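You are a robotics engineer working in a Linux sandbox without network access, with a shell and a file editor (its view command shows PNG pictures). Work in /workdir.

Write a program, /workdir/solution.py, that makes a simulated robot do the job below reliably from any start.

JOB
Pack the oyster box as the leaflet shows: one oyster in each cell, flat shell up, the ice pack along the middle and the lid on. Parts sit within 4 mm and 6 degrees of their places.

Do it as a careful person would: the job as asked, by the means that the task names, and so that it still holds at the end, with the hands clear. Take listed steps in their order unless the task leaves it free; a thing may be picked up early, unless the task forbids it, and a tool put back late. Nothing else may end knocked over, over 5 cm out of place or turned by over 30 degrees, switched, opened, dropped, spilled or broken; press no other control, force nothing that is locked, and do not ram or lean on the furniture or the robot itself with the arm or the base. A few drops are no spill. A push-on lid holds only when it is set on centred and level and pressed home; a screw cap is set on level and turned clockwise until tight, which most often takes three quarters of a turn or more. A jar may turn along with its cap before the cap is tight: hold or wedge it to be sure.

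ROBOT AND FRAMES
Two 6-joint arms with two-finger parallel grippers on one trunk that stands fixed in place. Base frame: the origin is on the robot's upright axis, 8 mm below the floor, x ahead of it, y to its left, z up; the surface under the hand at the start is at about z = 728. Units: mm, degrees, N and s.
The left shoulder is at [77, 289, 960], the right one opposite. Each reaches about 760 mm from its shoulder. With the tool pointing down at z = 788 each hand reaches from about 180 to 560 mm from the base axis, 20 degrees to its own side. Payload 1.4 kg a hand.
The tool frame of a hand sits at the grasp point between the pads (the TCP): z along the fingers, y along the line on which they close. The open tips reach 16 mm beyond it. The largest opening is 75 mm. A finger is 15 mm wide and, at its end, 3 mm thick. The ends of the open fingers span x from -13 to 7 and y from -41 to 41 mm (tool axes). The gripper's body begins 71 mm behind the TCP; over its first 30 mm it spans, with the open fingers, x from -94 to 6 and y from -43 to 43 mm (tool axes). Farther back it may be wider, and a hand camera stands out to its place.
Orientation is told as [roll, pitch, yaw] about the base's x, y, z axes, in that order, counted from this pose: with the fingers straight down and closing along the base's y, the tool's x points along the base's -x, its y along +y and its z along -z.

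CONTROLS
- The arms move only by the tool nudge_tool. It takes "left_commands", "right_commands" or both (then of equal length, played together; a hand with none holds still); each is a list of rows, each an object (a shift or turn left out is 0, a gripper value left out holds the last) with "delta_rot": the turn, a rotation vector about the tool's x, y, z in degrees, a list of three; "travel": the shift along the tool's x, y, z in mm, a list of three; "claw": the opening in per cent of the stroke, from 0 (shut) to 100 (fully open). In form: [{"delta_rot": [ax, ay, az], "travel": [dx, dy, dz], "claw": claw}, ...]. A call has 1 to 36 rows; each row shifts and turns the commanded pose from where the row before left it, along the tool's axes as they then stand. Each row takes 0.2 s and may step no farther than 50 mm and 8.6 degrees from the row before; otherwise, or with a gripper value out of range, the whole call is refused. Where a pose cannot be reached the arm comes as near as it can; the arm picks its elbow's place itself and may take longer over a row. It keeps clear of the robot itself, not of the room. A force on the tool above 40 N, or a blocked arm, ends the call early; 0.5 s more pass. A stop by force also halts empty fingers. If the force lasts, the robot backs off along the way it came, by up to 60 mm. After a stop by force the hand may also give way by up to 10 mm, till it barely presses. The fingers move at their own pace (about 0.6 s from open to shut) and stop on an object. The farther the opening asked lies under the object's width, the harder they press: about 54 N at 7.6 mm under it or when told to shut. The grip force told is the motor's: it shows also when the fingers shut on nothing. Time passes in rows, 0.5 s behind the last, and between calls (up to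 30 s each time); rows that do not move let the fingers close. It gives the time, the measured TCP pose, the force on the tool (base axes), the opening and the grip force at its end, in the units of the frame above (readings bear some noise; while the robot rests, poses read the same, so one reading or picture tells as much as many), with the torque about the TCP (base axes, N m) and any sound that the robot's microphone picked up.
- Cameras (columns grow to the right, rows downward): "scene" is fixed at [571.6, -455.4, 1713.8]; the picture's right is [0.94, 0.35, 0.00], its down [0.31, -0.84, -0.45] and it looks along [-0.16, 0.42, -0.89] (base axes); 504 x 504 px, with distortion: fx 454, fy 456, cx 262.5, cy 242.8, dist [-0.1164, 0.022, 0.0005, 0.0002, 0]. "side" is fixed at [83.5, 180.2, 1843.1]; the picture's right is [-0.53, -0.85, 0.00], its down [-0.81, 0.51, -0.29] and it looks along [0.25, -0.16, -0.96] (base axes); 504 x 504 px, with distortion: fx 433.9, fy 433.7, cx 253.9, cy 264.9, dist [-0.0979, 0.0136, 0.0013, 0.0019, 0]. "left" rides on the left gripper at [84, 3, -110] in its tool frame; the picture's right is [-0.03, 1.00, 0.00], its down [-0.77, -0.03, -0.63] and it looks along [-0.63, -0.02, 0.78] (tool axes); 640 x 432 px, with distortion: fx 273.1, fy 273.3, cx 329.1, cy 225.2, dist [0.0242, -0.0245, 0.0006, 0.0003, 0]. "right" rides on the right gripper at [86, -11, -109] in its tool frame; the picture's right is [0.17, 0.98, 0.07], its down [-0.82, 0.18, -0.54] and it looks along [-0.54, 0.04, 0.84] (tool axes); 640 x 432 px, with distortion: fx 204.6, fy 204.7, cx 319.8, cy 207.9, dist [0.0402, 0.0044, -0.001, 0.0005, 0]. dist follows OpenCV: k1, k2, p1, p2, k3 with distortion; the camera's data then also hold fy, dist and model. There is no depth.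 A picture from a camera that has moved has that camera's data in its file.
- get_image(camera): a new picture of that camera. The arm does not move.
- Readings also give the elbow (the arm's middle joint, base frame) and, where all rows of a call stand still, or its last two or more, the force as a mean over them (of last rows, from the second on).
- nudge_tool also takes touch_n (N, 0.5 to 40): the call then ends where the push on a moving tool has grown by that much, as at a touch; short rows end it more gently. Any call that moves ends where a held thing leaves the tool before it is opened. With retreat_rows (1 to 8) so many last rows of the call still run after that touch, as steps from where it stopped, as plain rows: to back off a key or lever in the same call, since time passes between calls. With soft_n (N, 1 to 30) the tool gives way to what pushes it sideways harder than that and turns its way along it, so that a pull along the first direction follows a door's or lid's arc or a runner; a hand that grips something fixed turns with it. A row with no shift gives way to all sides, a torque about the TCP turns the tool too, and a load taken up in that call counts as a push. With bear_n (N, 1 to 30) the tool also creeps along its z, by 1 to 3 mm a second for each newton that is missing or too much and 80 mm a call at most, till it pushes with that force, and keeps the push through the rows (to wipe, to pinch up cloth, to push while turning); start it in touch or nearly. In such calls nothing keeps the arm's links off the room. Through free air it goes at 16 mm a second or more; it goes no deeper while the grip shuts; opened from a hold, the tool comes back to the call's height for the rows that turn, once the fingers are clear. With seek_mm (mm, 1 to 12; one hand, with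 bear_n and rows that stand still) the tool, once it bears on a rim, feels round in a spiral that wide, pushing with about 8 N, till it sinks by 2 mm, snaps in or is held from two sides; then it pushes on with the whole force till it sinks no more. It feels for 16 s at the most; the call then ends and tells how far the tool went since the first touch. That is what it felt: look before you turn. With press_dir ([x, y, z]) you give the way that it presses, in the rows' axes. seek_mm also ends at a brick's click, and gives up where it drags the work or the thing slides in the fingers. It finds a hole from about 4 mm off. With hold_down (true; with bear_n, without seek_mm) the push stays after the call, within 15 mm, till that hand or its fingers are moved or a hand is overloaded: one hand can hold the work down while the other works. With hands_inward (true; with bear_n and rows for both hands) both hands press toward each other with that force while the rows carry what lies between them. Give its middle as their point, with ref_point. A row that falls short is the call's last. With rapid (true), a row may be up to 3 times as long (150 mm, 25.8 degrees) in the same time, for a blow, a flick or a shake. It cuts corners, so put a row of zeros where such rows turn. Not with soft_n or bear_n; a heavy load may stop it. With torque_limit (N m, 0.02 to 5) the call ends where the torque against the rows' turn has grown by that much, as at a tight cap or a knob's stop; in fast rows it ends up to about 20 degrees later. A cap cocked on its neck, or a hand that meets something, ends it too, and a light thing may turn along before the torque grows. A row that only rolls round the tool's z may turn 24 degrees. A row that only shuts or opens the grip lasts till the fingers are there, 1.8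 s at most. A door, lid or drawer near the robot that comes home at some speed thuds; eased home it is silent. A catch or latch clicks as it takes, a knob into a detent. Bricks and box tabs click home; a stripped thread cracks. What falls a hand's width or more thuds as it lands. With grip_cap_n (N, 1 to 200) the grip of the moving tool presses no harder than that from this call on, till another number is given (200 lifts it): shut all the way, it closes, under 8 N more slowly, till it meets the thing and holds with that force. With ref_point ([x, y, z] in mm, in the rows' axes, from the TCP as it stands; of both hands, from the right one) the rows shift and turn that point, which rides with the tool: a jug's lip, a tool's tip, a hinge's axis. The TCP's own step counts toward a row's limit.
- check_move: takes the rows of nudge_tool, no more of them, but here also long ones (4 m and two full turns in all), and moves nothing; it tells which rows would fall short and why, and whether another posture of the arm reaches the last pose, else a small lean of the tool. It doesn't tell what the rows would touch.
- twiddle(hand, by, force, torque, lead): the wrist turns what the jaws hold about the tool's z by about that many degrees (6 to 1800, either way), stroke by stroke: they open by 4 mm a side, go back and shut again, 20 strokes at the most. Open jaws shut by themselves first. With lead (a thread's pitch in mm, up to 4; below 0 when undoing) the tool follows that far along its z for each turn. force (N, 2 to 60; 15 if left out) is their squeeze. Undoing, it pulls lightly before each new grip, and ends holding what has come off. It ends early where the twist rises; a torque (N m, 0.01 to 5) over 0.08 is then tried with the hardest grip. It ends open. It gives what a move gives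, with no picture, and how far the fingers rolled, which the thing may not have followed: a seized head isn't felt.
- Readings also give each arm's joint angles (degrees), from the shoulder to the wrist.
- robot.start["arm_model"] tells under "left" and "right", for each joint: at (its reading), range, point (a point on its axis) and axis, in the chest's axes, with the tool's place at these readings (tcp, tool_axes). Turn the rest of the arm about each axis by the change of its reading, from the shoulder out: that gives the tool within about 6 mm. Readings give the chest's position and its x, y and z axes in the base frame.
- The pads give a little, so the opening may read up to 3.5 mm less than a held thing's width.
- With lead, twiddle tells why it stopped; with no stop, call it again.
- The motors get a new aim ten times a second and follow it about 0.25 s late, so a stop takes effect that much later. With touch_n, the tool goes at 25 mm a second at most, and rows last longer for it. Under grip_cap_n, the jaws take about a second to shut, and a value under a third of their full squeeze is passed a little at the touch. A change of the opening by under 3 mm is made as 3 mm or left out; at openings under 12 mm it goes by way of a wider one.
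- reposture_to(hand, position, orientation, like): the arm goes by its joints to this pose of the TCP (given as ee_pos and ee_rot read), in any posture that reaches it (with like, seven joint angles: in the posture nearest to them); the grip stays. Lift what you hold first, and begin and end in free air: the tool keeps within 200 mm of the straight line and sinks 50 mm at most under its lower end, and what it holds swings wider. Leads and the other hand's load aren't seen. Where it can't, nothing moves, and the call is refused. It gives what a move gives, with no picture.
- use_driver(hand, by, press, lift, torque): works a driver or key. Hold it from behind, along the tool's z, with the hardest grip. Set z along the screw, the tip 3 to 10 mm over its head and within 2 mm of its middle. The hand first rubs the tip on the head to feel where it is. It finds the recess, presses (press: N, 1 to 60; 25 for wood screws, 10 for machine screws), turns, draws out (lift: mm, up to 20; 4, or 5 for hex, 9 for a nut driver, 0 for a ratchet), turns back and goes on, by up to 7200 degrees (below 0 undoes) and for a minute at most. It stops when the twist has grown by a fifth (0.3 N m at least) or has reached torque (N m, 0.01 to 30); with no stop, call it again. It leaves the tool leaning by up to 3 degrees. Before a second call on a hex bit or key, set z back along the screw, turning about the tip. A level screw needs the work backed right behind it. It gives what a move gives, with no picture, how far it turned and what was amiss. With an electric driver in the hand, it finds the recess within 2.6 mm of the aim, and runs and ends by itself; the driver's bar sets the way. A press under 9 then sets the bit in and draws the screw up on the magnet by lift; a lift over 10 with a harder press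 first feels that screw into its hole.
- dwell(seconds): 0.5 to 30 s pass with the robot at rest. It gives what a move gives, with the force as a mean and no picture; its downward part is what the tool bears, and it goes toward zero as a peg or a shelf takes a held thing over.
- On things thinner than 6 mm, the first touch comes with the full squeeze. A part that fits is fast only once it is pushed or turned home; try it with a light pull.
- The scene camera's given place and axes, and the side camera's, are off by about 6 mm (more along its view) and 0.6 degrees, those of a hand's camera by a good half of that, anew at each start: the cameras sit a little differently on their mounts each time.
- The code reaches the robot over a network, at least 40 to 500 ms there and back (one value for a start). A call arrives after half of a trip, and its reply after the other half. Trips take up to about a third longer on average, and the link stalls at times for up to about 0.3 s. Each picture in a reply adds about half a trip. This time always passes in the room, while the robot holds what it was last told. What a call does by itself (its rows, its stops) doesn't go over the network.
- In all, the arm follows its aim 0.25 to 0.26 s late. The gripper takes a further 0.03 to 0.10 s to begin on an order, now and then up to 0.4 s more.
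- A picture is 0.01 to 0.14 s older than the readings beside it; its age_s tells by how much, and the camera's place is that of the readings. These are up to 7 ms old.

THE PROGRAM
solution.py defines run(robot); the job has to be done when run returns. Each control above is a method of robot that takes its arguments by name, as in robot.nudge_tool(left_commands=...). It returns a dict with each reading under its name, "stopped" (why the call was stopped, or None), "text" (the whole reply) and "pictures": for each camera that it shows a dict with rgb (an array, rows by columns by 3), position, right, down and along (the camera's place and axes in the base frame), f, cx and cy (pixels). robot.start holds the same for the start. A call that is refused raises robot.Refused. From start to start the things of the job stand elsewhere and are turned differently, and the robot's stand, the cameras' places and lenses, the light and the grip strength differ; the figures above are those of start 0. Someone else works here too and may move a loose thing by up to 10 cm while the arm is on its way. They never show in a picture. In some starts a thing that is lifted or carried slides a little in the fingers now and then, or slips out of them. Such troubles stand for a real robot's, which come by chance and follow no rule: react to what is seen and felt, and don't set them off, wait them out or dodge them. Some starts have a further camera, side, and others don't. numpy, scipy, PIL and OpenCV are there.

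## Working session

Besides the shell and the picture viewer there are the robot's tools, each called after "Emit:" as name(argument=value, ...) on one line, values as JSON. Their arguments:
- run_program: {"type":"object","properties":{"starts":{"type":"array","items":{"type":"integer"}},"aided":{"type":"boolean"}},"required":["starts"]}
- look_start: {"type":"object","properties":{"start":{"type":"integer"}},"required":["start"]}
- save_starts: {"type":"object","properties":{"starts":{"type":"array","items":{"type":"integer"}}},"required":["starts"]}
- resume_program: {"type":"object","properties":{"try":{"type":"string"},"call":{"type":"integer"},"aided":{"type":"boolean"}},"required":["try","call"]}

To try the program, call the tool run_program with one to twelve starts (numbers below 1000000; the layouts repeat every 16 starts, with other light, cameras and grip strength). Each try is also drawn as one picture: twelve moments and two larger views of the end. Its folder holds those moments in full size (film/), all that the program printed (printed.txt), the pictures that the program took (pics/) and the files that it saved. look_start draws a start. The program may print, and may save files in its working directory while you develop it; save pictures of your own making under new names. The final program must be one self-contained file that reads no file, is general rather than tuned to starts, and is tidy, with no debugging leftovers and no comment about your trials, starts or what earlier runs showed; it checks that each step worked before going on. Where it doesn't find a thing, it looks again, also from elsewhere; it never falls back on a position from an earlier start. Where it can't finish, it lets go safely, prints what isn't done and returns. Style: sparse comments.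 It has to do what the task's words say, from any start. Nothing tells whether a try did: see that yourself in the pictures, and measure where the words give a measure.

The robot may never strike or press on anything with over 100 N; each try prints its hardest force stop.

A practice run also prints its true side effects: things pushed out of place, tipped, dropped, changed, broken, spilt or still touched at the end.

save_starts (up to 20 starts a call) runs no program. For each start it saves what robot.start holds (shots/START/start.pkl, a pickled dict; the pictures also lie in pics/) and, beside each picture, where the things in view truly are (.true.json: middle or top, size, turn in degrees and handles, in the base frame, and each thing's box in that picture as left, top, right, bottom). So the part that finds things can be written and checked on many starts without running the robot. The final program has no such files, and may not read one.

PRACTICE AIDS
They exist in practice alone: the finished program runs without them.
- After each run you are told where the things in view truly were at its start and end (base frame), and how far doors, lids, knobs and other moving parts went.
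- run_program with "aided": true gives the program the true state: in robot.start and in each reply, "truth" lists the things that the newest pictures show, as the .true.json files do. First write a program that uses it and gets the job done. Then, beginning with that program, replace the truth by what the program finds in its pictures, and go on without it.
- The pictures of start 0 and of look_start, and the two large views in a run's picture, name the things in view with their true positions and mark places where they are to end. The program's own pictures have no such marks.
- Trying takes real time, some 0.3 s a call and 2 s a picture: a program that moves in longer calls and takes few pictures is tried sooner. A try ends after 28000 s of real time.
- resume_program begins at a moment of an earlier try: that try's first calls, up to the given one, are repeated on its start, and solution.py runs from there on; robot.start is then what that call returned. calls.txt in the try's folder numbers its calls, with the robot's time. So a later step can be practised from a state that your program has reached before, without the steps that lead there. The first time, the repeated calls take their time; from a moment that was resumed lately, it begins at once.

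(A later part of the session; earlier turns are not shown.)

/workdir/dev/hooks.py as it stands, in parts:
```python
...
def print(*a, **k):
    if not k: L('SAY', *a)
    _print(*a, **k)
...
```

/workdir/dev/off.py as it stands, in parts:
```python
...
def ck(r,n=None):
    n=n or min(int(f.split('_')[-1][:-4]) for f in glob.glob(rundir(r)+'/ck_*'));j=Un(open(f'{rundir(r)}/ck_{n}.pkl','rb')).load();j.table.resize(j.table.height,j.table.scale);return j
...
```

```bash
cd /workdir/dev && export OMP_NUM_THREADS=1 OPENBLAS_NUM_THREADS=1; cat lg.sh sy.sh al.py; python3 bt.py 020; grep -n "SAY" ../runs/020_start4[246]/out.txt | head -40
```

```text
#!/bin/bash
# lg.sh run from to : compact log
awk -v a=$2 -v b=$3 '$1+0>=a && $1+0<=b' /workdir/runs/$1/out.txt | sed -E 's/ t[0-9]+ +/ /; s/steer \[[^]]*\] ->/st/; s/ +/ /g; s/-?0\.0?([] |])/0\1/g; s/\[ /[/; s/ \]/]/; s/ divider//' | cut -c1-120 | paste -sd';' | fold -w 4000
#!/bin/bash
# sy.sh run [lines] [max]: the lines before each trouble
grep -B${2:-3} -m${3:-9} SAY /workdir/runs/$1/out.txt | sed -E 's/ t[0-9]+ +/ /; s/steer \[[^]]*\] ->/st/; s/ +/ /g; s/-?0\.0?([] |])/0\1/g; s/\[ /[/; s/ \]/]/; s/ divider//; s/Trying again: //' | cut -c1-100 | paste -sd';' | sed 's/;--;/\n/g'
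from off import *
n0=int(sys.argv[1]);ims=[]
for arg in sys.argv[2:]:
  r,N=arg.split(':');N=list(map(int,N.split(',')))
  for n,a,b,V,sc,sp in aligns(r.replace('_','_start')):
    if n in N:
        for v in V:
            im=crop(v,b,sc+[b],n0,1.15);cv2.putText(im,str(n),(3,14),0,.5,(0,255,255),1);ims.append(im)
mont(ims,'/workdir/v/a.png',min(len(ims),max(1,1300//n0)))
020_start38 k0.924/0.924 1,-1,-0/0.8,-0.3,-1 L82 | 2,-1,-2/2.7,-1.0,-2 L82 | 2,0,1/2.1,-1.2,1 L82 | -1,2,-1/-1.6,1.9,-0 L82 | -2,-1,1/-3.4,-1.6,-0 L82 | 2,1,-3/2.2,0.0,-3 L82
020_start42 k0.934/0.935 -0,-0,0/-1.6,0.6,-0 L82 | -3,0,-0/-3.9,3.0,-1 L82 | 0,-2,-0/1.3,-0.1,-1 L82 | -1,-1,-1/-2.2,0.2,-1 L82 | 0,-0,-1/-0.7,0.1,-1 L82
020_start43 k1.021/1.017 -0,-0,-1/-0.2,0.8,-0 L82 | 1,-1,1/1.2,-0.6,1 L82 | -2,1,0/-1.9,1.7,1 L82 | 1,0,0/0.6,0.4,1 L82 | 1,-2,1/1.5,-1.2,1 L82 | 2,-1,1/1.7,-0.7,1 L82
020_start44 k0.951/0.949 -1,1,0/-2.8,1.4,-0 L82 | 1,-1,-0/-0.3,-0.6,-0 L82 | -1,-0,-0/-2.4,0.2,-0 L82 | -1,1,-1/-2.0,2.8,-0 L82 | -2,-0,0/-2.5,1.0,-0 L82 | 1,1,0/-0.6,1.6,-0 L82
020_start46 k1.026/1.023 0,-1,-1/-0.7,-0.6,-1 L82 | 0,1,0/-1.2,1.0,0 L82 | -3,-1,0/-3.0,-0.3,0 L82 | -0,0,1/-1.5,1.1,0 L82 | -0,1,-1/-1.3,1.4,-2 L82 | -1,0,1/-1.1,0.9,0 L82
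020_start47 k0.947/0.945 -0,-0,-1/-2.9,-0.1,0 L83 | 0,2,-0/-0.5,1.5,0 L83 | -1,-0,-0/-1.3,-0.1,0 L83 | 1,1,-0/0.3,0.3,0 L83 | 1,0,-0/-1.1,0.8,1 L83 | 0,-0,0/-0.3,-0.3,1 L83
../runs/020_start42/out.txt:239:280 t769 SAY Trying again: the right arm was stopped: stopped in row 10 (right hand): the held thing left the tool; the commanded pose is now the measured one.
../runs/020_start42/out.txt:580:515 t1335 SAY Trying again: the oyster is not in the fingers as it was.
../runs/020_start42/out.txt:605:531 t1382 SAY Trying again: the oyster is not in the fingers as it was.
../runs/020_start42/out.txt:630:547 t1428 SAY Trying again: the oyster is not in the fingers as it was.
../runs/020_start42/out.txt:655:563 t1475 SAY Trying again: the oyster is not in the fingers as it was.
../runs/020_start42/out.txt:680:579 t1520 SAY Trying again: the oyster is not in the fingers as it was.
../runs/020_start42/out.txt:704:594 t1566 SAY Trying again: the oyster is not in the fingers as it was.
../runs/020_start42/out.txt:729:611 t1613 SAY Trying again: the oyster is not in the fingers as it was.
../runs/020_start42/out.txt:754:627 t1658 SAY Trying again: the oyster is not in the fingers as it was.
../runs/020_start42/out.txt:778:642 t1703 SAY Trying again: the oyster is not in the fingers as it was.
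../runs/020_start42/out.txt:804:660 t1755 SAY Trying again: the oyster is not in the fingers as it was.
../runs/020_start42/out.txt:829:676 t1802 SAY Trying again: the oyster is not in the fingers as it was.
../runs/020_start42/out.txt:856:694 t1852 SAY Trying again: the oyster is not in the fingers as it was.
../runs/020_start42/out.txt:882:712 t1906 SAY Trying again: the oyster is not in the fingers as it was.
../runs/020_start42/out.txt:909:730 t1955 SAY Trying again: the oyster is not in the fingers as it was.
../runs/020_start42/out.txt:935:747 t2004 SAY Trying again: the oyster is not in the fingers as it was.
../runs/020_start42/out.txt:962:765 t2053 SAY Trying again: the oyster is not in the fingers as it was.
../runs/020_start44/out.txt:268:290 t803 SAY Trying again: the oyster is not where it was.
../runs/020_start44/out.txt:290:311 t886 SAY Trying again: the right arm was stopped: stopped in row 10 (right hand): the held thing left the tool; the commanded pose is now the measured one.
../runs/020_start44/out.txt:530:483 t1374 SAY Trying again: the ice pack is not where it was.
../runs/020_start44/out.txt:541:498 t1429 SAY Trying again: the ice pack is not where it was.
../runs/020_start44/out.txt:550:519 t1503 SAY Trying again: the ice pack was not found.
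../runs/020_start44/out.txt:558:539 t1565 SAY Trying again: the ice pack was not found.
../runs/020_start44/out.txt:566:561 t1640 SAY Trying again: the ice pack was not found.
../runs/020_start44/out.txt:574:583 t1721 SAY Trying again: the ice pack was not found.
../runs/020_start44/out.txt:582:603 t1792 SAY Trying again: the ice pack was not found.
../runs/020_start44/out.txt:590:622 t1852 SAY Trying again: the ice pack was not found.
../runs/020_start44/out.txt:598:646 t1945 SAY Trying again: the ice pack was not found.
../runs/020_start44/out.txt:606:669 t2027 SAY Trying again: the ice pack was not found.
../runs/020_start46/out.txt:320:327 t804 SAY Trying again: the oyster is not in the fingers as it was.
../runs/020_start46/out.txt:351:347 t857 SAY Trying again: the oyster is not in the fingers as it was.
../runs/020_start46/out.txt:378:365 t906 SAY Trying again: the oyster is not in the fingers as it was.
```

```bash
cd /workdir/dev && export OMP_NUM_THREADS=1 OPENBLAS_NUM_THREADS=1; ./lg.sh 020_start42 490 535; echo; ./lg.sh 020_start46 300 385; echo; ./lg.sh 020_start44 475 540; cat bt.py
```

```text
490 st [1.7 -0.6 4.8|-0.4 -0.9 0.1];491 gap 75.0 -> 75.0 F 0;492 align#183 box 0.98 801 [-1.1 0.6 -0.1 0.1 0 0.4];492 align#184 oyster 1.90 100 [-0.7 0.1 -0.1 0 0.1 -1.];492 ck;492 MISFIT 0.33 oyster [-1. -0.9 -0.1 0 0.1 -0.7];492 MISFIT 0.69 oyster [-2.7 0.3 -0.2 0 0 -0.1];492 MISFIT 0.10 oyster [0.1 -0.4 -0.1 0 0 -0.5];492 MISFIT 0.07 oyster [-0.2 -0.1 -0.1 0 0.1 0.2];492 GRIP left oyster [305. -218. 733.] x-7 p-30 r4 to [545. 90 728.];496 align#185 oyster 1.82 100 [-0.9 0 0.3 0 0 0.4];497 st [-2.4 3.2 -6.8|0.7 0.3 -0.2];498 align#186 oyster 1.82 100 [0.1 0 0.1 0 0 0];499 st [-0.2 1.8 -2.7|0.5 -0.1 0];500 st [-0.6 -0.8 -2.7|-0.1 0 -0.2];501 st [0.1 -1.3 0.4|0.2 -0.4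 -0.1];502 gap 0 -> 47.1 F 60;503 st [0 0.4 0.1|0.1 -1.0 0.1];503 PUT oyster;505 align#187 box 0.98 785 [-1.2 0.5 0.3 -0.2 -0.1 -0.2];505 align#188 oyster 1.67 100 [-0.9 -0.2 -0.1 0.5 0.7 0.6];505 align#189 oyster 1.67 100 [-0.6 0 -0.3 0.3 0.2 0.1];505 lean [-2. 0] -1.3;506 st [1.7 -2.4 0.7|0 -0.1 -0.1];507 st [-0.7 -0.7 1.0|0.3 -0.4 0];507 height 15.0;508 align#190 box 0.95 536 [0.4 -0.4 0.6 0.1 0.1 0.1];508 align#191 oyster 1.77 100 [-1.1 0.2 -0.5 0.2 0.3 -0.6];508 align#192 oyster 1.77 100 [-1.9 0.1 -0.9 -0.1 0.2 0];509 st [-0.8 0.4 -2.6|0.8 -0.1 -0.1];510 st [0.8 -1.9 -2.1|0.6 -0.6 0];511 st [0 1.1 -2.1|0 0 0.1];512 st [-2.0 -1.2 0.2|-0.2 0.7 -0.1];514 press [0 0 -2.5] moved [0 0 -0.5|0.1 -0.1 0];514 height -0.4;515 align#193 box 0.98 439 [0.4 1.3 0.5 0 0 -0.2];515 align#194 oyster 0.00 0 [0 0 0 0 0 0];515 align#195 oyster 0.00 0 [0 0 0 0 0 0];515 SAY Trying again: the oyster is not in the fingers as it was.;515 ck;515 RECOVER oyster;516 st [-1.2 2.2 -1.5|0.3 0 0.1];520 SEARCH box [459. 58. 723.] 0.96 1529;520 LOCATED box [459. 58. 723.];520 ck;520 PUT oyster;523 align#196 box 0.97 774 [-2.3 0.2 0.4 -0.1 0 0];523 align#197 oyster 1.65 100 [-0.2 0.1 -0.1 0.1 0.1 -0.3];523 align#198 oyster 1.65 100 [-0.7 -0.1 -0.3 0 0 0];523 lean [0 0] -1.4;524 st [-2.2 0.4 -1.4|-0.3 0.2 0];525 st [0.1 -1.1 0.2|-0.3 0.3 0];525 height 14.2;526 align#199 box 0.96 534 [0.8 0.1 0.5 0.1 0.1 0];526 align#200 oyster 1.77 100 [-0.4 0 -0.2 0.2 0.2 -0.2];526 align#201 oyster 1.76 100 [-0.5 0 -0.2 -0.1 0.1 0.2];527 st [-1.0 0.1 0.7|-0.2 0.1 -0.3];528 st [1.0 -0.4 2.0|0 0.1 -0.1];530 press [0 0 -2.5] moved [-1.5 0.5 -2.6|0.1 0.3 -0.1];530 height -0.7;531 align#202 box 0.98 437 [0 0.7 0.3 0 0 -0.2];531 align#203 oyster 0.00 0 [0 0 0 0 0 0];531 align#204 oyster 0.00 0 [0 0 0 0 0 0];531 SAY Trying again: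 the oyster is not in the fingers as it was.;531 ck;531 RECOVER oyster;532 st [-0.5 0.3 -0.4|0.3 0.2 0.1]

300 press [0 0 -2.5] moved [1.2 0.5 -0.9|0.1 -0.4 0.2];300 height -1.0;301 align#98 box 0.95 616 [-0.5 -0.5 -1.1 0.4 0.1 -0.1];301 align#99 oyster 1.79 100 [0 -0.1 -0.1 -0.1 -0.1 -0.2];301 align#100 oyster 1.79 100 [0.1 0 -0.1 0 -0.1 0];301 RELEASE [1. 0.8 -0.4 0.2 -0.6 0];302 gap 56.8 -> 56.4 F 0;303 st [0.4 0.2 0.7|0.2 -0.2 0];304 st [0.2 -2.0 1.5|0.4 -0.3 -0.2];305 gap 75.0 -> 74.4 F 0;306 align#101 box 0.95 909 [0.1 0 -0.1 0.4 0 0];306 align#102 oyster 1.84 100 [-0.9 -0.1 -0.2 0 0.1 0.1];306 ck;306 MISFIT 0.32 oyster [-0.2 1.2 -0.2 0 0 -1.1];306 MISFIT 0.12 oyster [-0.4 0.3 -0.2 0 0.1 0.5];306 MISFIT 0.19 oyster [0.1 0.7 -0.2 0 0.1 0];306 GRIP left oyster [277. -187. 735.] x-8 p-15 r4 to [482. 200 732.];311 align#103 oyster 1.83 100 [1.8 -0.1 -0.7 0 0 0.5];312 st [1.4 0.9 -0.5|0.2 -0.2 -0.1];313 align#104 oyster 1.81 100 [0.3 1.7 0.2 0 0 -0.5];314 st [-1.4 -1.8 0.1|0.1 -0.5 0.1];315 st [0.8 -0.5 0|0 -0.1 0];316 gap 0 -> 51.8 F 52;317 st [-0.9 0.8 -0.4|0.1 -0.1 -0.1];317 PUT oyster;319 align#105 box 0.98 718 [-0.8 -0.8 -1.6 0.1 0.5 0];319 align#106 oyster 1.76 100 [0.1 0.1 0 0.1 0.5 0.1];319 align#107 oyster 1.76 100 [-1.5 0 0.9 0.1 0.8 0.1];319 lean [2. 0] -0.3;320 st [-1.9 0.5 -1.8|-0.8 0.6 -0.2];321 st [-0.4 0 0.7|-0.2 0 0];321 height 14.7;322 align#108 box 0.89 554 [-0.3 -0.4 -1.5 0.2 -0.1 0];322 align#109 oyster 1.58 100 [1.1 0.5 -0.7 0.2 0.8 -1.8];322 align#110 oyster 1.57 100 [-2. -0.3 1.2 -0.1 1.3 0.2];323 st [-0.4 -0.4 -1.3|-0.2 0 -0.4];324 st [-0.6 0.7 1.2|0.1 0.4 0.3];326 press [0 0 -2.5] moved [-0.8 0.1 -0.8|0.1 0.1 0];326 height 0.4;327 align#111 box 0.93 490 [0 -0.2 -1.6 0.2 0 -0.1];327 align#112 oyster 0.91 20 [2.7 -0.2 1.3 0 -0.5 0.8];327 align#113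 oyster 0.84 21 [1.4 -0.2 1.2 0 -2.9 0.1];327 SAY Trying again: the oyster is not in the fingers as it was.;327 ck;327 RECOVER oyster;328 st [-3.3 0.9 -1.7|0.2 0.5 0];332 SEARCH box [451. 104. 725.] 0.90 1555;332 LOCATED box [451. 104. 725.];332 ck;332 PUT oyster;335 align#114 box 0.97 712 [-1.2 -1.6 -1.5 0.1 0.4 -0.3];335 align#115 oyster 1.76 100 [-1.1 -0.4 0.5 -0.1 -0.4 1.6];335 align#116 oyster 1.76 100 [0 0 0.1 0 -0.2 0.1];335 lean [2. 0] -0.3;336 st [-2.4 1.1 -0.5|0.2 0.4 0.4];337 st [-1.0 0.1 -0.6|-0.2 0 0];337 height 13.4;338 align#117 box 0.91 543 [1.1 0 -1.5 0.1 0 0.2];338 align#118 oyster 1.59 100 [1.4 0 -0.7 -0.3 0.4 0];338 align#119 oyster 1.56 100 [-1. 0 0.4 0.1 0.8 0];339 st [0.3 -0.4 -0.9|0.2 0.3 0];340 st [0.3 -0.1 -0.2|0 0.1 0];342 press [0 0 -2.5] moved [0 0.6 0.2|-0.1 0 0.1];342 height 0.0;343 align#120 box 0.91 486 [0.4 0.1 -1.6 0.2 0.1 0];343 align#121 oyster 1.52 100 [1.2 0 -0.5 0.1 0.2 0.5];343 align#122 oyster 1.53 100 [4.7 0.1 -2.8 0.2 -1.5 0.1];344 st [1.6 -0.7 1.2|0.5 -0.1 0.1];346 press [0 0 -2.5] moved [-2.4 0.7 -1.2|0 0.4 0];346 height -0.1;347 align#123 box 0.92 483 [0.7 0.2 -1.5 0.2 0 0];347 align#124 oyster 0.89 20 [2.7 -0.4 1.3 0 -0.5 -0.1];347 align#125 oyster 0.87 20 [1.3 -0.4 1.5 0.1 -2.2 -0.1];347 SAY Trying again: the oyster is not in the fingers as it was.;347 ck;347 RECOVER oyster;348 st [-3.2 1.4 -3.0|0.2 0.4 0.2];352 SEARCH box [451. 104. 724.] 0.89 1516;352 LOCATED box [451. 104. 724.];352 ck;352 PUT oyster;355 align#126 box 0.98 710 [0 -1.6 -0.9 0.1 0.4 -0.2];355 align#127 oyster 1.74 100 [-2. 0 0.8 0.1 -0.7 -0.1];355 align#128 oyster 1.74 100 [0 0 0.2 0.1 -0.3 0.1];355 lean [2. 0] 0.1;356 st [-3.4 0 -1.4|-0.1 0.3 0.1];357 st [-0.1 0.1 -0.1|0 0.3 0];357 height 13.9;358 align#129 box 0.91 557 [0.7 -0.1 -1.4 0.1 0 0.1];358 align#130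 oyster 1.56 100 [1.1 0.3 -0.6 0 0.6 -1.9];358 align#131 oyster 1.56 100 [-0.7 -0.1 0.2 -0.1 1. 0.3];359 st [-1.0 0.1 -1.7|-0.3 0.4 -0.2];360 st [0.2 -1.1 -1.2|-0.4 0 0];361 st [-2.2 -0.6 -1.9|0 0.5 -0.2];362 st [-1.9 0 0.2|0.3 0.7 0.3];364 press [0 0 -2.5] moved [-0.1 0.1 -0.5|-0.1 0 -0.1];364 height -0.4;365 align#132 box 0.92 489 [-0.4 -0.2 -1.4 0.2 0 -0.2];365 align#133 oyster 0.87 20 [2.7 -0.3 1.5 0 -0.4 1.1];365 align#134 oyster 0.83 20 [1.5 -0.2 1.5 0 -2. 0.2];365 SAY Trying again: the o
yster is not in the fingers as it was.;365 ck;365 RECOVER oyster;366 st [-2.3 2.2 -3.5|0.4 0.4 0.2];370 SEARCH box [450 105. 724.] 0.80 1530;374 SEARCH box [451. 104. 725.] 0.89 3233;374 LOCATED box [451. 104. 725.];374 ck;374 PUT oyster;377 align#135 box 0.97 713 [-0.6 -1.1 -1.2 0.1 0.3 -0.4];377 align#136 oyster 1.75 100 [-1.2 -0.4 0.7 -0.1 -0.5 1.4];377 align#137 oyster 1.75 100 [-0.1 -0.1 0.1 -0.1 -0.2 0.1];377 lean [0 0] -0.6;378 st [-2.8 0.4 -2.1|0 0.1 0.3];379 st [0.2 -0.1 0.8|-0.2 0.3 -0.2];379 height 14.8;380 align#138 box 0.91 573 [1.8 0.5 -1.6 0.2 0 0.3];380 align#139 oyster 1.62 100 [0.6 0.2 -0.3 0.1 0.3 0.1];380 align#140 oyster 1.62 100 [0.6 0 -0.4 0 -0.1 -0.1];381 st [0.3 -0.3 -0.9|0.1 -0.1 -0.1];382 st [0.4 0.2 1.8|0.3 0.1 0.1];384 press [0 0 -2.5] moved [-1.3 -0.7 -2.0|0.1 0.3 -0.1];384 height -0.2;385 align#141 box 0.92 497 [-0.9 -0.5 -1.4 0.2 0 -0.2];385 align#142 oyster 1.47 100 [1.4 0.1 -0.8 0 0.1 0.3];385 align#143 oyster 1.51 100 [-1.4 -0.2 0.7 -0.1 3.6 0.2];385 RELEASE [0.1 -0.5 -1.1 -0.1 0.6 0.5]

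475 align#170 box 0.95 657 [0.3 -0.1 -0.5 -0.2 0.1 0.1];475 align#171 oyster 1.84 100 [0.3 0 -0.3 -0.1 -0.1 0];475 align#172 oyster 1.84 100 [0.6 0 -0.6 0 -0.4 0];475 RELEASE [2.3 0.4 -0.4 0 -0.6 -0.2];476 gap 55.0 -> 54.8 F 0;477 st [0.9 -0.3 0.6|0.1 -0.3 -0.1];478 st [-0.7 -0.1 0.5|0.1 -0.1 0.1];479 gap 75.0 -> 74.8 F 0;480 align#173 box 0.97 908 [-0.2 0.8 -0.9 0.1 0.3 -0.1];480 align#174 oyster 1.87 100 [-1.5 0.3 -0.2 0 0 0.3];480 ck;480 MISFIT 0.51 oyster [-1.4 1.4 -0.2 0 0.1 -0.6];480 MISFIT 0.41 oyster [1.3 -1. -0.2 0 0.2 -0.3];480 MISFIT 0.24 oyster [-0.7 0.6 -0.1 0 0.1 0];480 MISFIT 0.43 oyster [-1.7 -0.2 -0.2 0 0.2 0.1];480 MISFIT 0.27 oyster [-1. 0 -0.3 0 0.1 -0.2];480 MISFIT 0.27 oyster [0.8 0.7 -0.2 0 0 0.1];480 ck;480 GRIP right ice pack [611. -187. 733.] x-21 p-35 r-4 to [343. 249. 776.];483 align#175 ice pack 0.15 72 [-7.1 -0.5 -2.6 0 0 -0.8];483 SAY Trying again: the ice pack is not where it was.;483 ck;483 RECOVER ice pack;484 st [2.7 1.3 6.8|0.1 -0.7 0];490 SEARCH box [342. 249. 733.] 0.95 1859;490 LOCATED box [342. 249. 733.];496 SEARCH ice pack [610 -186. 733.] 0.99 167;496 LOCATED ice pack [610 -186. 733.];496 ck;496 GRIP right ice pack [610 -186. 733.] x-21 p-35 r-4 to [342. 249. 777.];498 align#176 ice pack 0.15 73 [-7.4 1.9 -2.6 0 0 -0.8];498 SAY Trying again: the ice pack is not where it was.;498 ck;498 RECOVER ice pack;499 st [1.3 -0.1 8.1|0.2 -0.7 -0.1];505 SEARCH box [342. 248. 733.] 0.91 1514;505 LOCATED box [342. 248. 733.];509 SEARCH ice pack [610 -185. 733.] 0.64 218;515 SEARCH ice pack [610 -185. 733.] 0.51 411;519 SEARCH ice pack [610 -185. 733.] 0.65 577;519 SAY Trying again: the ice pack was not found.;519 ck;519 RECOVER ice pack;525 SEARCH box [343. 249. 733.] 0.91 1769;525 LOCATED box [343. 249. 733.];531 SEARCH ice pack [611. -186.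 733.] 0.54 180;535 SEARCH ice pack [621. -195. 733.] 0.74 358;539 SEARCH ice pack [621. -195. 733.] 0.54 528;539 SAY Trying again: the ice pack was not found.;539 ck;539 RECOVER ice pack
"""believed vs true offsets of things in the box, at the last checkpoint before the lid"""
from off import *
for d in sum([sorted(glob.glob(f'/workdir/runs/{r}*')) for r in sys.argv[1:]],[]):
    r=os.path.basename(d);TT=list(stream(r,'truth'));ns=sorted(int(f.split('_')[-1][:-4]) for f in glob.glob(d+'/ck_*'))
    for n in ns:
        j=ck(r,n)
        if 'oyster' not in j.left_to_do:break
    box=j.table.the('box');k=j.table.scale;out=[]
    for p in j.table.every('oyster'):
        if not j.planner.in_box(p.pose):continue
        es=[]
        for m,tt in TT:
            b=[t for t in tt if t['name']=='oyster box'];o=[t for t in tt if t['name']=='cupped oyster']
            if m<n-1 or not b or not o:continue
            b=b[0];B=shift(*b['centre'])@turn_z(b['yaw']);s=(b['size'][0]+b['size'][1])/474
            if B[:3,0]@box.pose[:3,0]<0:B=B@turn_z(180)
            rel=inverse(box.pose)@p.pose;c=min(((x,y,a) for x,y in CELLS for a in(90,-90)),key=lambda c:sum(difference(shift(c[0]*k,c[1]*k)@turn_z(c[2]),rel)))
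            be=to_twist(inverse(shift(c[0]*k,c[1]*k)@turn_z(c[2]))@rel)[[0,1,5]]
            for t in o:
                e=to_twist(inverse(B@shift(c[0]*s,c[1]*s)@turn_z(c[2]))@shift(*t['centre'])@turn_z(t['yaw']-90))[[0,1,5]]
                if np.hypot(*e[:2])<30:es.append(e);sz=t['size']
        if es:out.append('%.0f,%.0f,%.0f'%tuple(be)+'/%.1f,%.1f,%.0f'%tuple(np.median(es,0))+' L%.0f'%(max(sz)/s))
    print(r,'k%.3f/%.3f'%(k,s),' | '.join(out))
```

```bash
cd /workdir/dev && export OMP_NUM_THREADS=1 OPENBLAS_NUM_THREADS=1; python3 al.py 320 020_42:191,194 020_46:109,112 020_44:175,176; cat off.py; cat ../src/03_view.py
```

```text
"""offline helpers: exec all of src, load surveys"""
import glob,pickle,sys,os,time,types
for _f in sorted(glob.glob('/workdir/src/*.py')):exec(compile(open(_f).read(),_f,'exec'))
np.set_printoptions(precision=2,suppress=True,linewidth=200)
from truth import start,truth
from mont import mont
def survey(s):
    D,st=pickle.load(open(glob.glob(f'/workdir/runs/00[78]_start{s}/survey.pkl')[0],'rb'))
    r=types.SimpleNamespace(start=st);arms=[Arm(r,h) for h in SHOULDER];V=[]
    for d in D:
        v=View.__new__(View);v.__dict__.update(d);v.arm=arms[d['arm']=='right'];V.append(v)
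    return arms,V
def draw(v,pts,sc=1,col=(0,255,0),im=None):
    if im is None:
        im=v.rgb[...,::-1].astype(np.uint8).copy();m=~v.free.repeat(4,0).repeat(4,1)[:im.shape[0],:im.shape[1]];im[m]=im[m]*.7+(0,0,40)
        im=cv2.resize(im,None,fx=sc,fy=sc,interpolation=cv2.INTER_CUBIC if sc>1 else cv2.INTER_AREA)
    if len(pts):
      px=v.project(pts)
      for p in px[np.abs(px).max(1)<2000]:cv2.circle(im,tuple(int(x) for x in((p+.5)*sc*16-8)),8,col,-1,cv2.LINE_AA,4)
    return im
def show(v,parts,sc=1):return draw(v,np.vstack([Edges(v,p,parts).points for p in parts]),sc)
def rect(v,T,xr,yr,res):
    X,Y=np.meshgrid(np.arange(xr[0],xr[1],res),np.arange(yr[1],yr[0],-res))
    px=v.project(apply(T,np.stack([X,Y,0*X],-1)));im=sample(v.rgb,px)[...,::-1].copy();im[~v.contains(px)]=0
    return im
def crop(v,part,scene,n=240,pad=1.25,dots=True):
    px=v.project(apply(part.pose,part.shape.corners));c=(px.max(0)+px.min(0))/2;sc=n/min(np.ptp(px,axis=0).max()*pad,700)
    M=np.array([[sc,0,n/2-sc*c[0]],[0,sc,n/2-sc*c[1]]]);im=cv2.warpAffine(draw(v,[]),M,(n,n),flags=cv2.INTER_CUBIC)
    if dots:
      for p in Edges(v,part,scene).pixels:cv2.circle(im,tuple(int(x) for x in(M@[*p,1])*16),10,(0,255,0),-1,cv2.LINE_AA,4)
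    return im
KIND={'oyster box':'box','cupped oyster':'oyster','box lid':'lid','divider block':'block'}
def true_parts(s):
    out={}
    for s2 in(s%16,s%16+16):
        for t in truth(s2):
            k=KIND.get(t['name'],t['name'])
            if not any(np.linalg.norm(p[:2,3]-t['centre'][:2])<8 for p in out.get(k,[])):out.setdefault(k,[]).append(shift(*t['centre'][:2],t['foot_top_z'][0])@turn_z(t['yaw']+(-90 if k=='oyster' else 0)))
            if k=='box':out['k']=(t['size'][0]+t['size'][1])/474
    return out
Part.pattern=None;Part.shadow_top=-1
class Un(pickle.Unpickler):
    def find_class(s,m,n):return globals()[n] if m=='sol_dev' else super().find_class(m,n)
def rundir(r):return sorted(glob.glob(f'/workdir/runs/{r}' if '_' in str(r) else f'/workdir/runs/*_start{r}'))[-1]
def ck(r,n=None):
    n=n or min(int(f.split('_')[-1][:-4]) for f in glob.glob(rundir(r)+'/ck_*'));j=Un(open(f'{rundir(r)}/ck_{n}.pkl','rb')).load();j.table.resize(j.table.height,j.table.scale);return j
def stream(r,name):
    f=open(f'{rundir(r)}/{name}.pkl','rb')
    while True:
        try:yield Un(f).load()
        except EOFError:return
def aligns(r):
    for n,k,kind,a,b,V,sc,sp in stream(r,'aligns'):
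        for v in V:v.rgb=cv2.imdecode(v.rgb,1)[...,::-1].copy()
        yield n,Part(kind,k,a),Part(kind,k,b),V,[Part(x,k,p) for x,p in sc],sp
def _ss(s,d):s.__dict__.update(d);s.__dict__.setdefault('grip',s.kind)
Part.__setstate__=_ss


# ---------------------------------------------------------------- pictures

PIXEL = 1 / 230
TABLE_GREEN = 95


def camera_pose(picture):
    pose = shift(*picture["position"])
    pose[:3, :3] = Rotation.from_matrix(np.c_[picture["right"], picture["down"], picture["along"]]).as_matrix()
    return pose


def sample(image, pixels):
    """Bilinear values of an image at (column, row) positions of any shape."""
    flat = pixels.reshape(-1, 2).astype(np.float32)
    padded = np.zeros((len(flat) // 1024 + 1, 1024, 2), np.float32)
    padded.reshape(-1, 2)[:len(flat)] = flat
    values = cv2.remap(image, padded, None, cv2.INTER_LINEAR, borderMode=cv2.BORDER_REPLICATE)
    return values.reshape((-1,) + image.shape[2:])[:len(flat)].reshape(pixels.shape[:-1] + image.shape[2:])


def hidden(eye, points, solids):
    result = np.zeros(len(points), bool)
    for solid in solids:
        back = inverse(solid.pose)
        result[~result] = solid.shape.hides(apply(back, eye), apply(back, points[~result]))
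    return result


class View:
    """A picture with its camera."""

    def __init__(self, picture):
        self.rgb, self.pose = np.ascontiguousarray(picture["rgb"]), camera_pose(picture)
        self.focal = np.array([picture["f"], picture.get("fy", picture["f"])])
        self.centre = np.array([picture["cx"], picture["cy"]])
        self.distortion = np.array(picture.get("dist", [0.0] * 5), float)
        self.size = np.array(self.rgb.shape[1::-1])
        self.free = np.ones(self.size[::-1] // 4 + 1, bool)
        self.arm = self.q = self.lag = None

    @property
    def eye(self):
        return self.pose[:3, 3]

    def project(self, points):
        local = (points - self.eye) @ self.pose[:3, :3]
        depth = np.maximum(local[..., 2], 1e-3)
        x, y = np.clip(local[..., 0] / depth, -9, 9), np.clip(local[..., 1] / depth, -9, 9)
        k1, k2, p1, p2, k3 = self.distortion
        r2 = np.minimum(x * x + y * y, 3.0)
        gain = 1 + r2 * (k1 + r2 * (k2 + r2 * k3))
        return np.stack([x * gain + 2 * p1 * x * y + p2 * (r2 + 2 * x * x),
                         y * gain + 2 * p2 * x * y + p1 * (r2 + 2 * y * y)], -1) * self.focal + self.centre

    def rays(self, pixels):
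        """Unit directions in the camera's own axes."""
        matrix = np.array([[self.focal[0], 0, self.centre[0]], [0, self.focal[1], self.centre[1]], [0, 0, 1]])
        flat = cv2.undistortPointsIter(np.array(pixels, float).reshape(-1, 1, 2), matrix, self.distortion,
                                       None, None, (3, 30, 1e-6)).reshape(-1, 2)
        return unit(np.c_[flat, np.ones(len(flat))])

    def mask(self, solids, margin=1):
        """Leaves out the pixels that these solids cover."""
        grid = np.indices(self.free.shape).reshape(2, -1).T[:, ::-1] * 4 + 1.5
        far = apply(self.pose, 3000 * self.rays(grid))
        covered = hidden(self.eye, far, solids).reshape(self.free.shape).astype(np.uint8)
        self.free = cv2.dilate(covered, np.ones((2 * margin + 1,) * 2)) == 0

    def contains(self, pixels):
        inside = np.all((pixels > 3) & (pixels < self.size - 4), axis=-1)
        inside &= np.sum(((pixels - self.centre) / self.focal) ** 2, -1) < 2.25
        cells = (pixels * inside[..., None] // 4).astype(int)
        return inside & self.free[cells[..., 1], cells[..., 0]]

    def sees(self, points, solids):
        seen = self.contains(self.project(points))
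        seen[seen] = ~hidden(self.eye, points[seen], solids)
        return seen

    def grain(self, point):
        """How many mm of a level surface one pixel spans there."""
        ray = self.eye - point
        return ray @ ray / (abs(ray[2]) * self.focal[0]) if self.contains(self.project(point[None]))[0] else np.inf

    def slopes(self, points, normals):
        """How far each point's picture moves along its normal per mm of the point."""
        here = self.project(points)
        return np.stack([np.sum((self.project(points + 0.1 * e) - here) * normals, 1) * 10 for e in np.eye(3)], 1)
```

View /workdir/v/a.png

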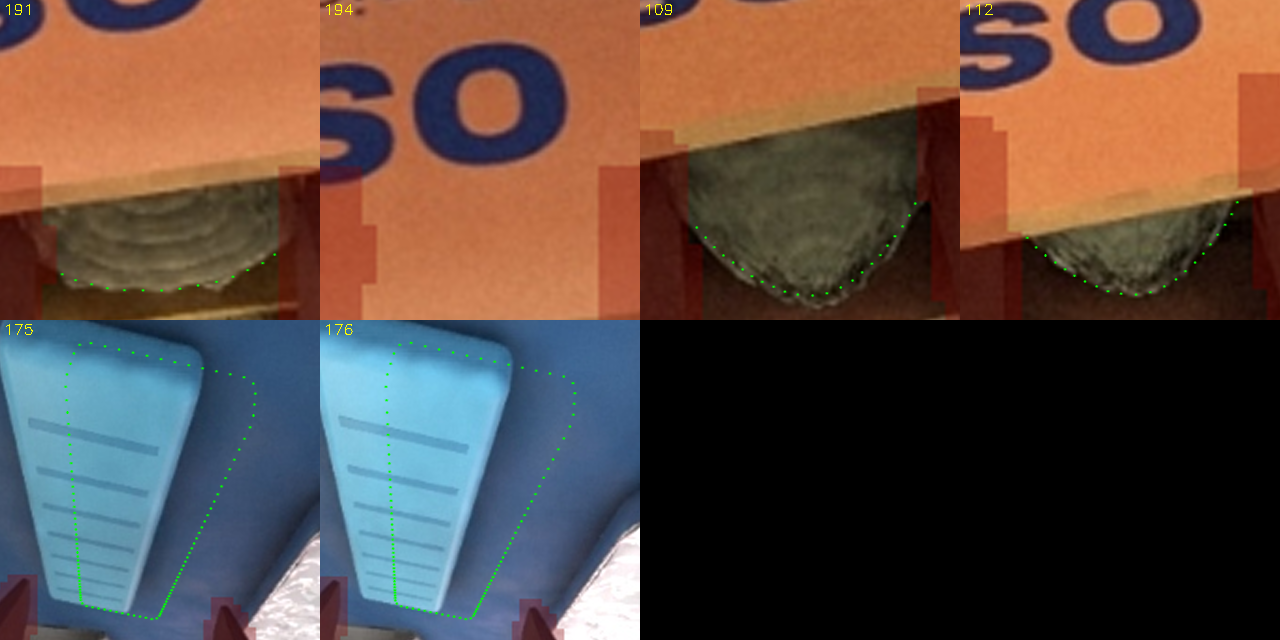

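```bash
cd /workdir && cat src/05_calibrate.py; sed -n 60,150p src/01_base.py; ls dev; cd dev; export OMP_NUM_THREADS=1 OPENBLAS_NUM_THREADS=1; python3 - <<'E'
from off import *
for s in (38,42,43,44,46,47):
    j=ck(f'020_start{s}')
    print(s,j.table.height,j.table.scale)
    for a in j.arms: print(a.side,a.errors.round(2).tolist())
E
```

```text
# ---------------------------------------------------------------- calibrating the arms from their own pictures

def trim_camera(arm, views):
    """Finds where the camera really sits, from the outline of the open fingers, and evens out its colours."""
    lens = arm.lens
    lens.rgb, lens.pose = np.median([view.rgb for view in views], 0), arm.stated_mount
    register(lens, [Part("fingers", 1.0, np.eye(4))], [], (2.3, 2.3, 4.4, 0.15, 0.15, 0.2), 80)
    pixels = np.vstack([view.rgb[:200:4, ::4].reshape(-1, 3) for view in views]) + 1.0
    white = np.median(pixels[(pixels.min(1) > 0.75 * pixels.max(1)) & (pixels[:, 1] > 100)], 0)
    blue = np.median(pixels[pixels[:, 2] > 1.45 * pixels[:, 0]], 0)
    arm.mount, arm.gains = lens.pose, np.diag(white[1] / white * (TABLE_GREEN - 8) / blue[1])
    lens.mask([Solid(hand_shape(STROKE), np.eye(4))], 3)
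    for view in views:
        view.rgb, view.free = cv2.transform(view.rgb, arm.gains), lens.free


def matched_rays(views):
    """For each feature found in two views: their numbers and the ray to it in each."""
    sift = cv2.SIFT_create(contrastThreshold=0.02, enable_precise_upscale=True)
    features, matches = [], []
    for view in views:
        points, descriptors = sift.detectAndCompute(cv2.cvtColor(view.rgb, cv2.COLOR_RGB2GRAY), None)
        pixels = np.array([point.pt for point in points])
        usable = view.contains(pixels)
        descriptors = np.sqrt(descriptors / (descriptors.sum(1, keepdims=True) + 1e-6))
        features.append((view.rays(pixels)[usable], descriptors[usable]))
    for i, j in itertools.combinations(range(len(views)), 2):
        similarity = features[i][1] @ features[j][1].T
        if min(similarity.shape) < 12 or np.linalg.norm(views[i].eye - views[j].eye) < 20:
            continue
        partner = similarity.argmax(1)
        second, first = np.sort(np.partition(similarity, -2)[:, -2:]).T
        good = (1 - first < 0.64 * (1 - second)) & (similarity.argmax(0)[partner] == np.arange(len(partner)))
        if good.sum() < 12:
            continue
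        a, b = features[i][0][good], features[j][0][partner[good]]
        agree = cv2.findEssentialMat(a[:, :2] / a[:, 2:], b[:, :2] / b[:, 2:], np.eye(3), cv2.USAC_FAST, 0.99,
                                     PIXEL, 300)[1]
        if agree is not None and agree.sum() >= 12:
            agree = agree[:, 0] > 0
            matches.append((np.full(agree.sum(), i), np.full(agree.sum(), j), a[agree], b[agree]))
    return [np.concatenate(column) for column in zip(*matches)]


def feature_equations(views, matches, width):
    """Normal equations for the twists of the views that make matched rays meet."""
    i, j, a, b = matches
    poses = np.array([view.pose for view in views])
    axes, baseline = poses[:, :3, :3], poses[j, :3, 3] - poses[i, :3, 3]
    a, b = np.einsum("nij,nj->ni", axes[i], a), np.einsum("nij,nj->ni", axes[j], b)
    size = PIXEL * np.sqrt(np.sum(np.cross(baseline, a) ** 2 + np.cross(baseline, b) ** 2, 1, keepdims=True))
    miss = np.sum(baseline * np.cross(a, b), 1, keepdims=True) / size
    by_place = np.cross(a, b) / size - miss * baseline / np.sum(baseline ** 2, 1, keepdims=True)
    blocks = ((i, -by_place), (i, np.cross(a, np.cross(b, baseline)) * DEG / size),
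              (j, by_place), (j, np.cross(b, np.cross(baseline, a)) * DEG / size))
    weight = 0.5 / width / (1 + (miss / width) ** 2)
    values = weight * np.hstack([np.einsum("ni,nij->nj", block, axes[k]) for k, block in blocks])
    columns = np.c_[6 * i[:, None] + np.arange(6), 6 * j[:, None] + np.arange(6)]
    jacobian = csr_matrix((values.ravel(), columns.ravel(), 12 * np.arange(len(i) + 1)), (len(i), 6 * len(views)))
    return (jacobian.T @ jacobian).toarray(), -jacobian.T @ (weight * miss)[:, 0]


class Calibration:
    """Adjusts the arms' errors until their pictures agree with each other and with the things' shapes."""

    def __init__(self, arms, views):
        self.arms, self.views, self.matches = arms, views, matched_rays(views)
        self.wobble = np.zeros((len(views), 6))
        self.place_views()

    def camera(self, k, errors):
        view = self.views[k]
        return true_links(view.arm.side, errors, view.q, view.lag)[-1] @ view.arm.mount @ from_twist(self.wobble[k])

    def place_views(self):
        for k, view in enumerate(self.views):
            view.pose = self.camera(k, view.arm.errors)

    def influence(self):
        """Twists of the views per unit of each arm's errors and of each view's own wobble."""
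        by_errors = np.zeros((len(self.views), 6, 2, 24))
        for k, view in enumerate(self.views):
            for n, nudge in enumerate(0.01 * np.eye(24).reshape(24, 4, 6)):
                m = inverse(view.pose) @ self.camera(k, view.arm.errors + nudge)
                by_errors[k, :, self.arms.index(view.arm), n] = 100 * np.r_[m[:3, 3], m[[2, 0, 1], [1, 2, 0]] / DEG]
        return np.c_[by_errors.reshape(-1, 48), np.eye(self.wobble.size)]

    def step(self, width, table=None, parts=()):
        """One round; the parts stand level on the table, whose height and scale are adjusted too."""
        count = self.wobble.size
        matrix, vector = edge_equations(self.views, parts, table.parts if parts else [], 1.5 * width)
        feature_matrix, feature_vector = feature_equations(self.views, self.matches, width)
        matrix[:count, :count] += feature_matrix
        vector[:count] += feature_vector
        shared = np.vstack([np.zeros((count, 2))] + [np.eye(7)[:, [2, 6]]] * len(parts))
        influence = np.c_[block_diag(self.influence(), *[np.eye(7)[:, [0, 1, 5]]] * len(parts)), shared]
        loose = np.zeros(3 * len(parts) + 2)
        now = np.r_[np.ravel([arm.errors - ERROR_MEAN for arm in self.arms]), self.wobble.ravel(), loose]
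        spread = np.r_[np.ravel([ERROR_SPREAD] * 2), np.tile(np.repeat([0.3, 0.06], 3), len(self.views)), loose + 20]
        change = np.linalg.solve(influence.T @ matrix @ influence + np.diag(spread ** -2),
                                 influence.T @ vector - now / spread ** 2)
        for arm, errors in zip(self.arms, change[:48].reshape(2, 4, 6)):
            arm.errors = arm.errors + errors
        self.wobble += change[48:48 + count].reshape(-1, 6)
        self.place_views()
        for part, (x, y, yaw) in zip(parts, change[48 + count:-2].reshape(-1, 3)):
            part.pose = part.pose @ shift(x, y) @ turn_z(yaw)
        if parts:
            table.resize(table.height + change[-2], table.scale * (1 + change[-1] / 100))

def apply(pose, points):
    return np.asarray(points, float) @ pose[:3, :3].T + pose[:3, 3]


def from_twist(twist):
    pose = shift(*twist[:3])
    pose[:3, :3] = cv2.Rodrigues(np.asarray(twist[3:], float) * DEG)[0]
    return pose


def to_twist(pose):
    return np.r_[pose[:3, 3], Rotation.from_matrix(pose[:3, :3]).as_rotvec() / DEG]


def difference(a, b):
    """Distance and angle between two poses."""
    cosine = (np.sum(a[:3, :3] * b[:3, :3]) - 1) / 2
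    return np.linalg.norm(a[:3, 3] - b[:3, 3]), np.arccos(min(1, max(-1, cosine))) / DEG


def between(a, b, length, angle):
    """Poses on the straight way from a (left out) to b, in steps of at most this size."""
    twist = to_twist(inverse(a) @ b)
    count = int(max(np.linalg.norm(twist[:3]) / length, np.linalg.norm(twist[3:]) / angle)) + 1
    return [a @ from_twist(twist * (k + 1) / count) for k in range(count)]


def yaw_of(pose):
    return np.arctan2(pose[1, 0], pose[0, 0]) / DEG


def levelled(pose, height):
    return shift(*pose[:2, 3], height) @ turn_z(yaw_of(pose))


def tilt_of(pose):
    return np.arccos(min(1, max(-1, pose[2, 2]))) / DEG


def wrap(angle, period=360):
    return (angle + period / 2) % period - period / 2


def unit(vectors):
    return vectors / np.maximum(np.linalg.norm(vectors, axis=-1, keepdims=True), 1e-9)


def cuboid(x, y, z):
    """Corners of a box; each side is given as a span or as a half length."""
    return np.array(list(itertools.product(*[(-s, s) if np.isscalar(s) else s for s in (x, y, z)])), float)


def prism(outline, half_thickness):
    return np.array([(x, y, z) for x, z in outline for y in (-half_thickness, half_thickness)], float)


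class Shape:
    """A solid made of convex pieces, with sample points along its edges."""

    def __init__(self, pieces, spacing=4.0):
        self.planes, self.starts, corners, samples = [], [], [], []
        for piece in pieces:
            hull = ConvexHull(piece)
            corners.append(hull.points[hull.vertices])
            self.starts.append(len(self.planes))
            self.planes.extend(np.unique(hull.equations.round(5), axis=0))
            for face, (simplex, neighbours) in enumerate(zip(hull.simplices, hull.neighbors)):
                for k, other in enumerate(neighbours):
                    n1, n2 = hull.equations[face, :3], hull.equations[other, :3]
                    if other < face or n1 @ n2 > 0.99999:
                        continue
                    a, b = hull.points[np.delete(simplex, k)]
                    count = max(1, round(np.linalg.norm(b - a) / spacing))
                    samples += [(a + (b - a) * (i + 0.5) / count, unit(b - a), n1, n2) for i in range(count)]
        self.planes, self.pieces, self.corners = np.array(self.planes), corners, np.vstack(corners)
        points, tangents, n1, n2 = np.array(samples).transpose(1, 0, 2)
        cosine = np.sum(n1 * n2, 1)[:, None]
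        real = np.ones(len(points), bool)
        if len(pieces) > 1:
            for a, b in ((n1, n2), (n2, n1)):
                real &= self.distance(points + 0.5 * unit(b - cosine * a) - 0.001 * a) > 0
        self.points, self.tangents, self.faces = points[real], tangents[real], (n1[real], n2[real])
        self.sharp = cosine[real, 0] < 0.6
        self.surface = np.vstack([self.corners, self.points])
        self.low, self.high = self.corners.min(0), self.corners.max(0)
        self.middle = (self.low + self.high) / 2
        self.radius = np.linalg.norm(self.corners - self.middle, axis=1).max()

    def distance(self, points):
        """Lower bound of the distance to the solid; negative inside."""
al.py
ba.py
ba2.py
ba3.py
ba4.py
base.py
bt.py
build.py
ed.py
fr.py
fr2.py
fr3.py
geo0.py
geo1.py
hooks.py
kin.py
lg.sh
mont.py
off.py
old
oy1.py
oy2.py
oy3.py
oy4.py
pl.py
rim.py
shapefit.py
sy.sh
t_all.py
t_box.py
t_cal.py
t_col.py
t_div.py
t_find.py
t_find2.py
t_ice.py
t_o3.py
t_o4.py
t_oy.py
t_oy2.py
t_pat.py
t_pat2.py
t_pat3.py
t_plan.py
t_plan2.py
t_rest.py
t_s.py
t_z.py
t_z2.py
top.py
tp.sh
tr.py
truth.py
x_1.py
x_2.py
x_3.py
x_fric.py
x_survey.py
38 713.4564569269684 0.9240544745356492
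left [[0.09, -0.23, 0.41, 1.18, 0.07, 0.98], [0.28, 0.03, 0.07, 0.58, 0.74, 0.53], [7.39, -2.27, -2.92, -0.08, -0.9, 0.02], [0.06, 0.45, -1.25, -0.04, -0.1, -0.02]]
right [[0.42, 0.65, -0.57, -1.59, -1.77, 3.85], [0.27, 0.03, 0.05, 0.62, 0.56, 0.57], [-7.1, 2.18, 2.93, -0.12, -0.88, 0.11], [0.9, -0.2, -0.24, -0.0, -0.4, -0.07]]
42 722.6035807447873 0.9342686064232482
left [[0.31, 0.19, 0.35, -1.25, -2.4, -1.14], [0.26, 0.03, 0.04, 0.66, 0.62, 0.55], [-1.94, 4.01, 0.35, 0.13, -0.77, 0.08], [0.26, 0.33, -0.13, 0.07, 0.27, 0.02]]
right [[-0.56, 0.57, -0.27, 1.36, 2.17, -4.9], [0.29, 0.02, 0.06, 0.48, 0.5, 0.56], [2.35, -4.76, -0.33, -0.45, -0.66, -0.14], [0.72, 0.24, -1.32, -0.04, -0.09, 0.08]]
43 729.5947226825419 1.0207834555994577
left [[0.36, 0.22, -0.93, 2.99, -0.19, 2.87], [0.4, 0.06, 0.07, 0.67, 0.6, 0.5], [9.34, 0.79, -2.74, -0.11, -0.75, 0.09], [1.38, -0.35, -0.06, 0.18, -0.13, -0.05]]
right [[0.24, 1.02, -0.32, -2.53, -0.19, 2.51], [0.35, 0.02, 0.03, 0.54, 0.71, 0.56], [-8.89, -1.17, 2.75, -0.13, -1.11, 0.06], [0.48, -0.27, -1.01, -0.06, 0.16, -0.04]]
44 733.3774263840409 0.9509729434395143
left [[-0.65, -0.23, 0.07, -0.72, 1.42, 2.09], [0.28, 0.05, 0.02, 0.74, 0.77, 0.54], [-10.13, 0.21, 0.63, -0.15, -0.82, -0.16], [0.07, 0.02, -1.11, -0.06, 0.03, -0.04]]
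right [[-0.12, -0.31, 0.02, 4.98, -0.28, -2.58], [0.31, 0.05, 0.03, 0.59, 0.56, 0.55], [10.37, -0.47, -0.61, -0.15, -0.34, -0.03], [1.1, -0.71, -1.33, -0.05, 0.03, 0.06]]
46 725.1662180347255 1.0258002872819978
left [[0.43, 0.3, -0.08, 0.52, -1.9, -5.83], [0.28, 0.06, 0.04, 0.59, 0.73, 0.54], [1.2, -0.33, -1.02, 0.16, -1.08, 0.11], [0.79, 0.41, -1.98, 0.05, 0.05, 0.1]]
right [[-0.32, -0.23, 0.02, -0.02, 1.2, -1.33], [0.21, 0.03, 0.06, 0.49, 0.62, 0.57], [-1.53, 0.44, 1.01, -0.23, -0.47, -0.08], [0.84, -0.13, -0.64, 0.03, 0.03, 0.03]]
47 717.1961234547047 0.9470640733419238
left [[0.05, -0.67, 0.36, -1.34, -1.36, 0.89], [0.29, 0.06, 0.0, 0.61, 0.87, 0.56], [-1.13, -0.11, -0.53, 0.09, -0.74, 0.01], [0.02, 0.36, -1.04, 0.14, -0.21, -0.02]]
right [[-0.07, 0.51, -0.13, -0.06, -0.45, 3.37], [0.28, 0.04, 0.03, 0.64, 0.78, 0.57], [0.38, 0.19, 0.54, 0.0, -1.32, -0.02], [0.17, 0.07, -0.78, 0.15, -0.16, -0.06]]
```

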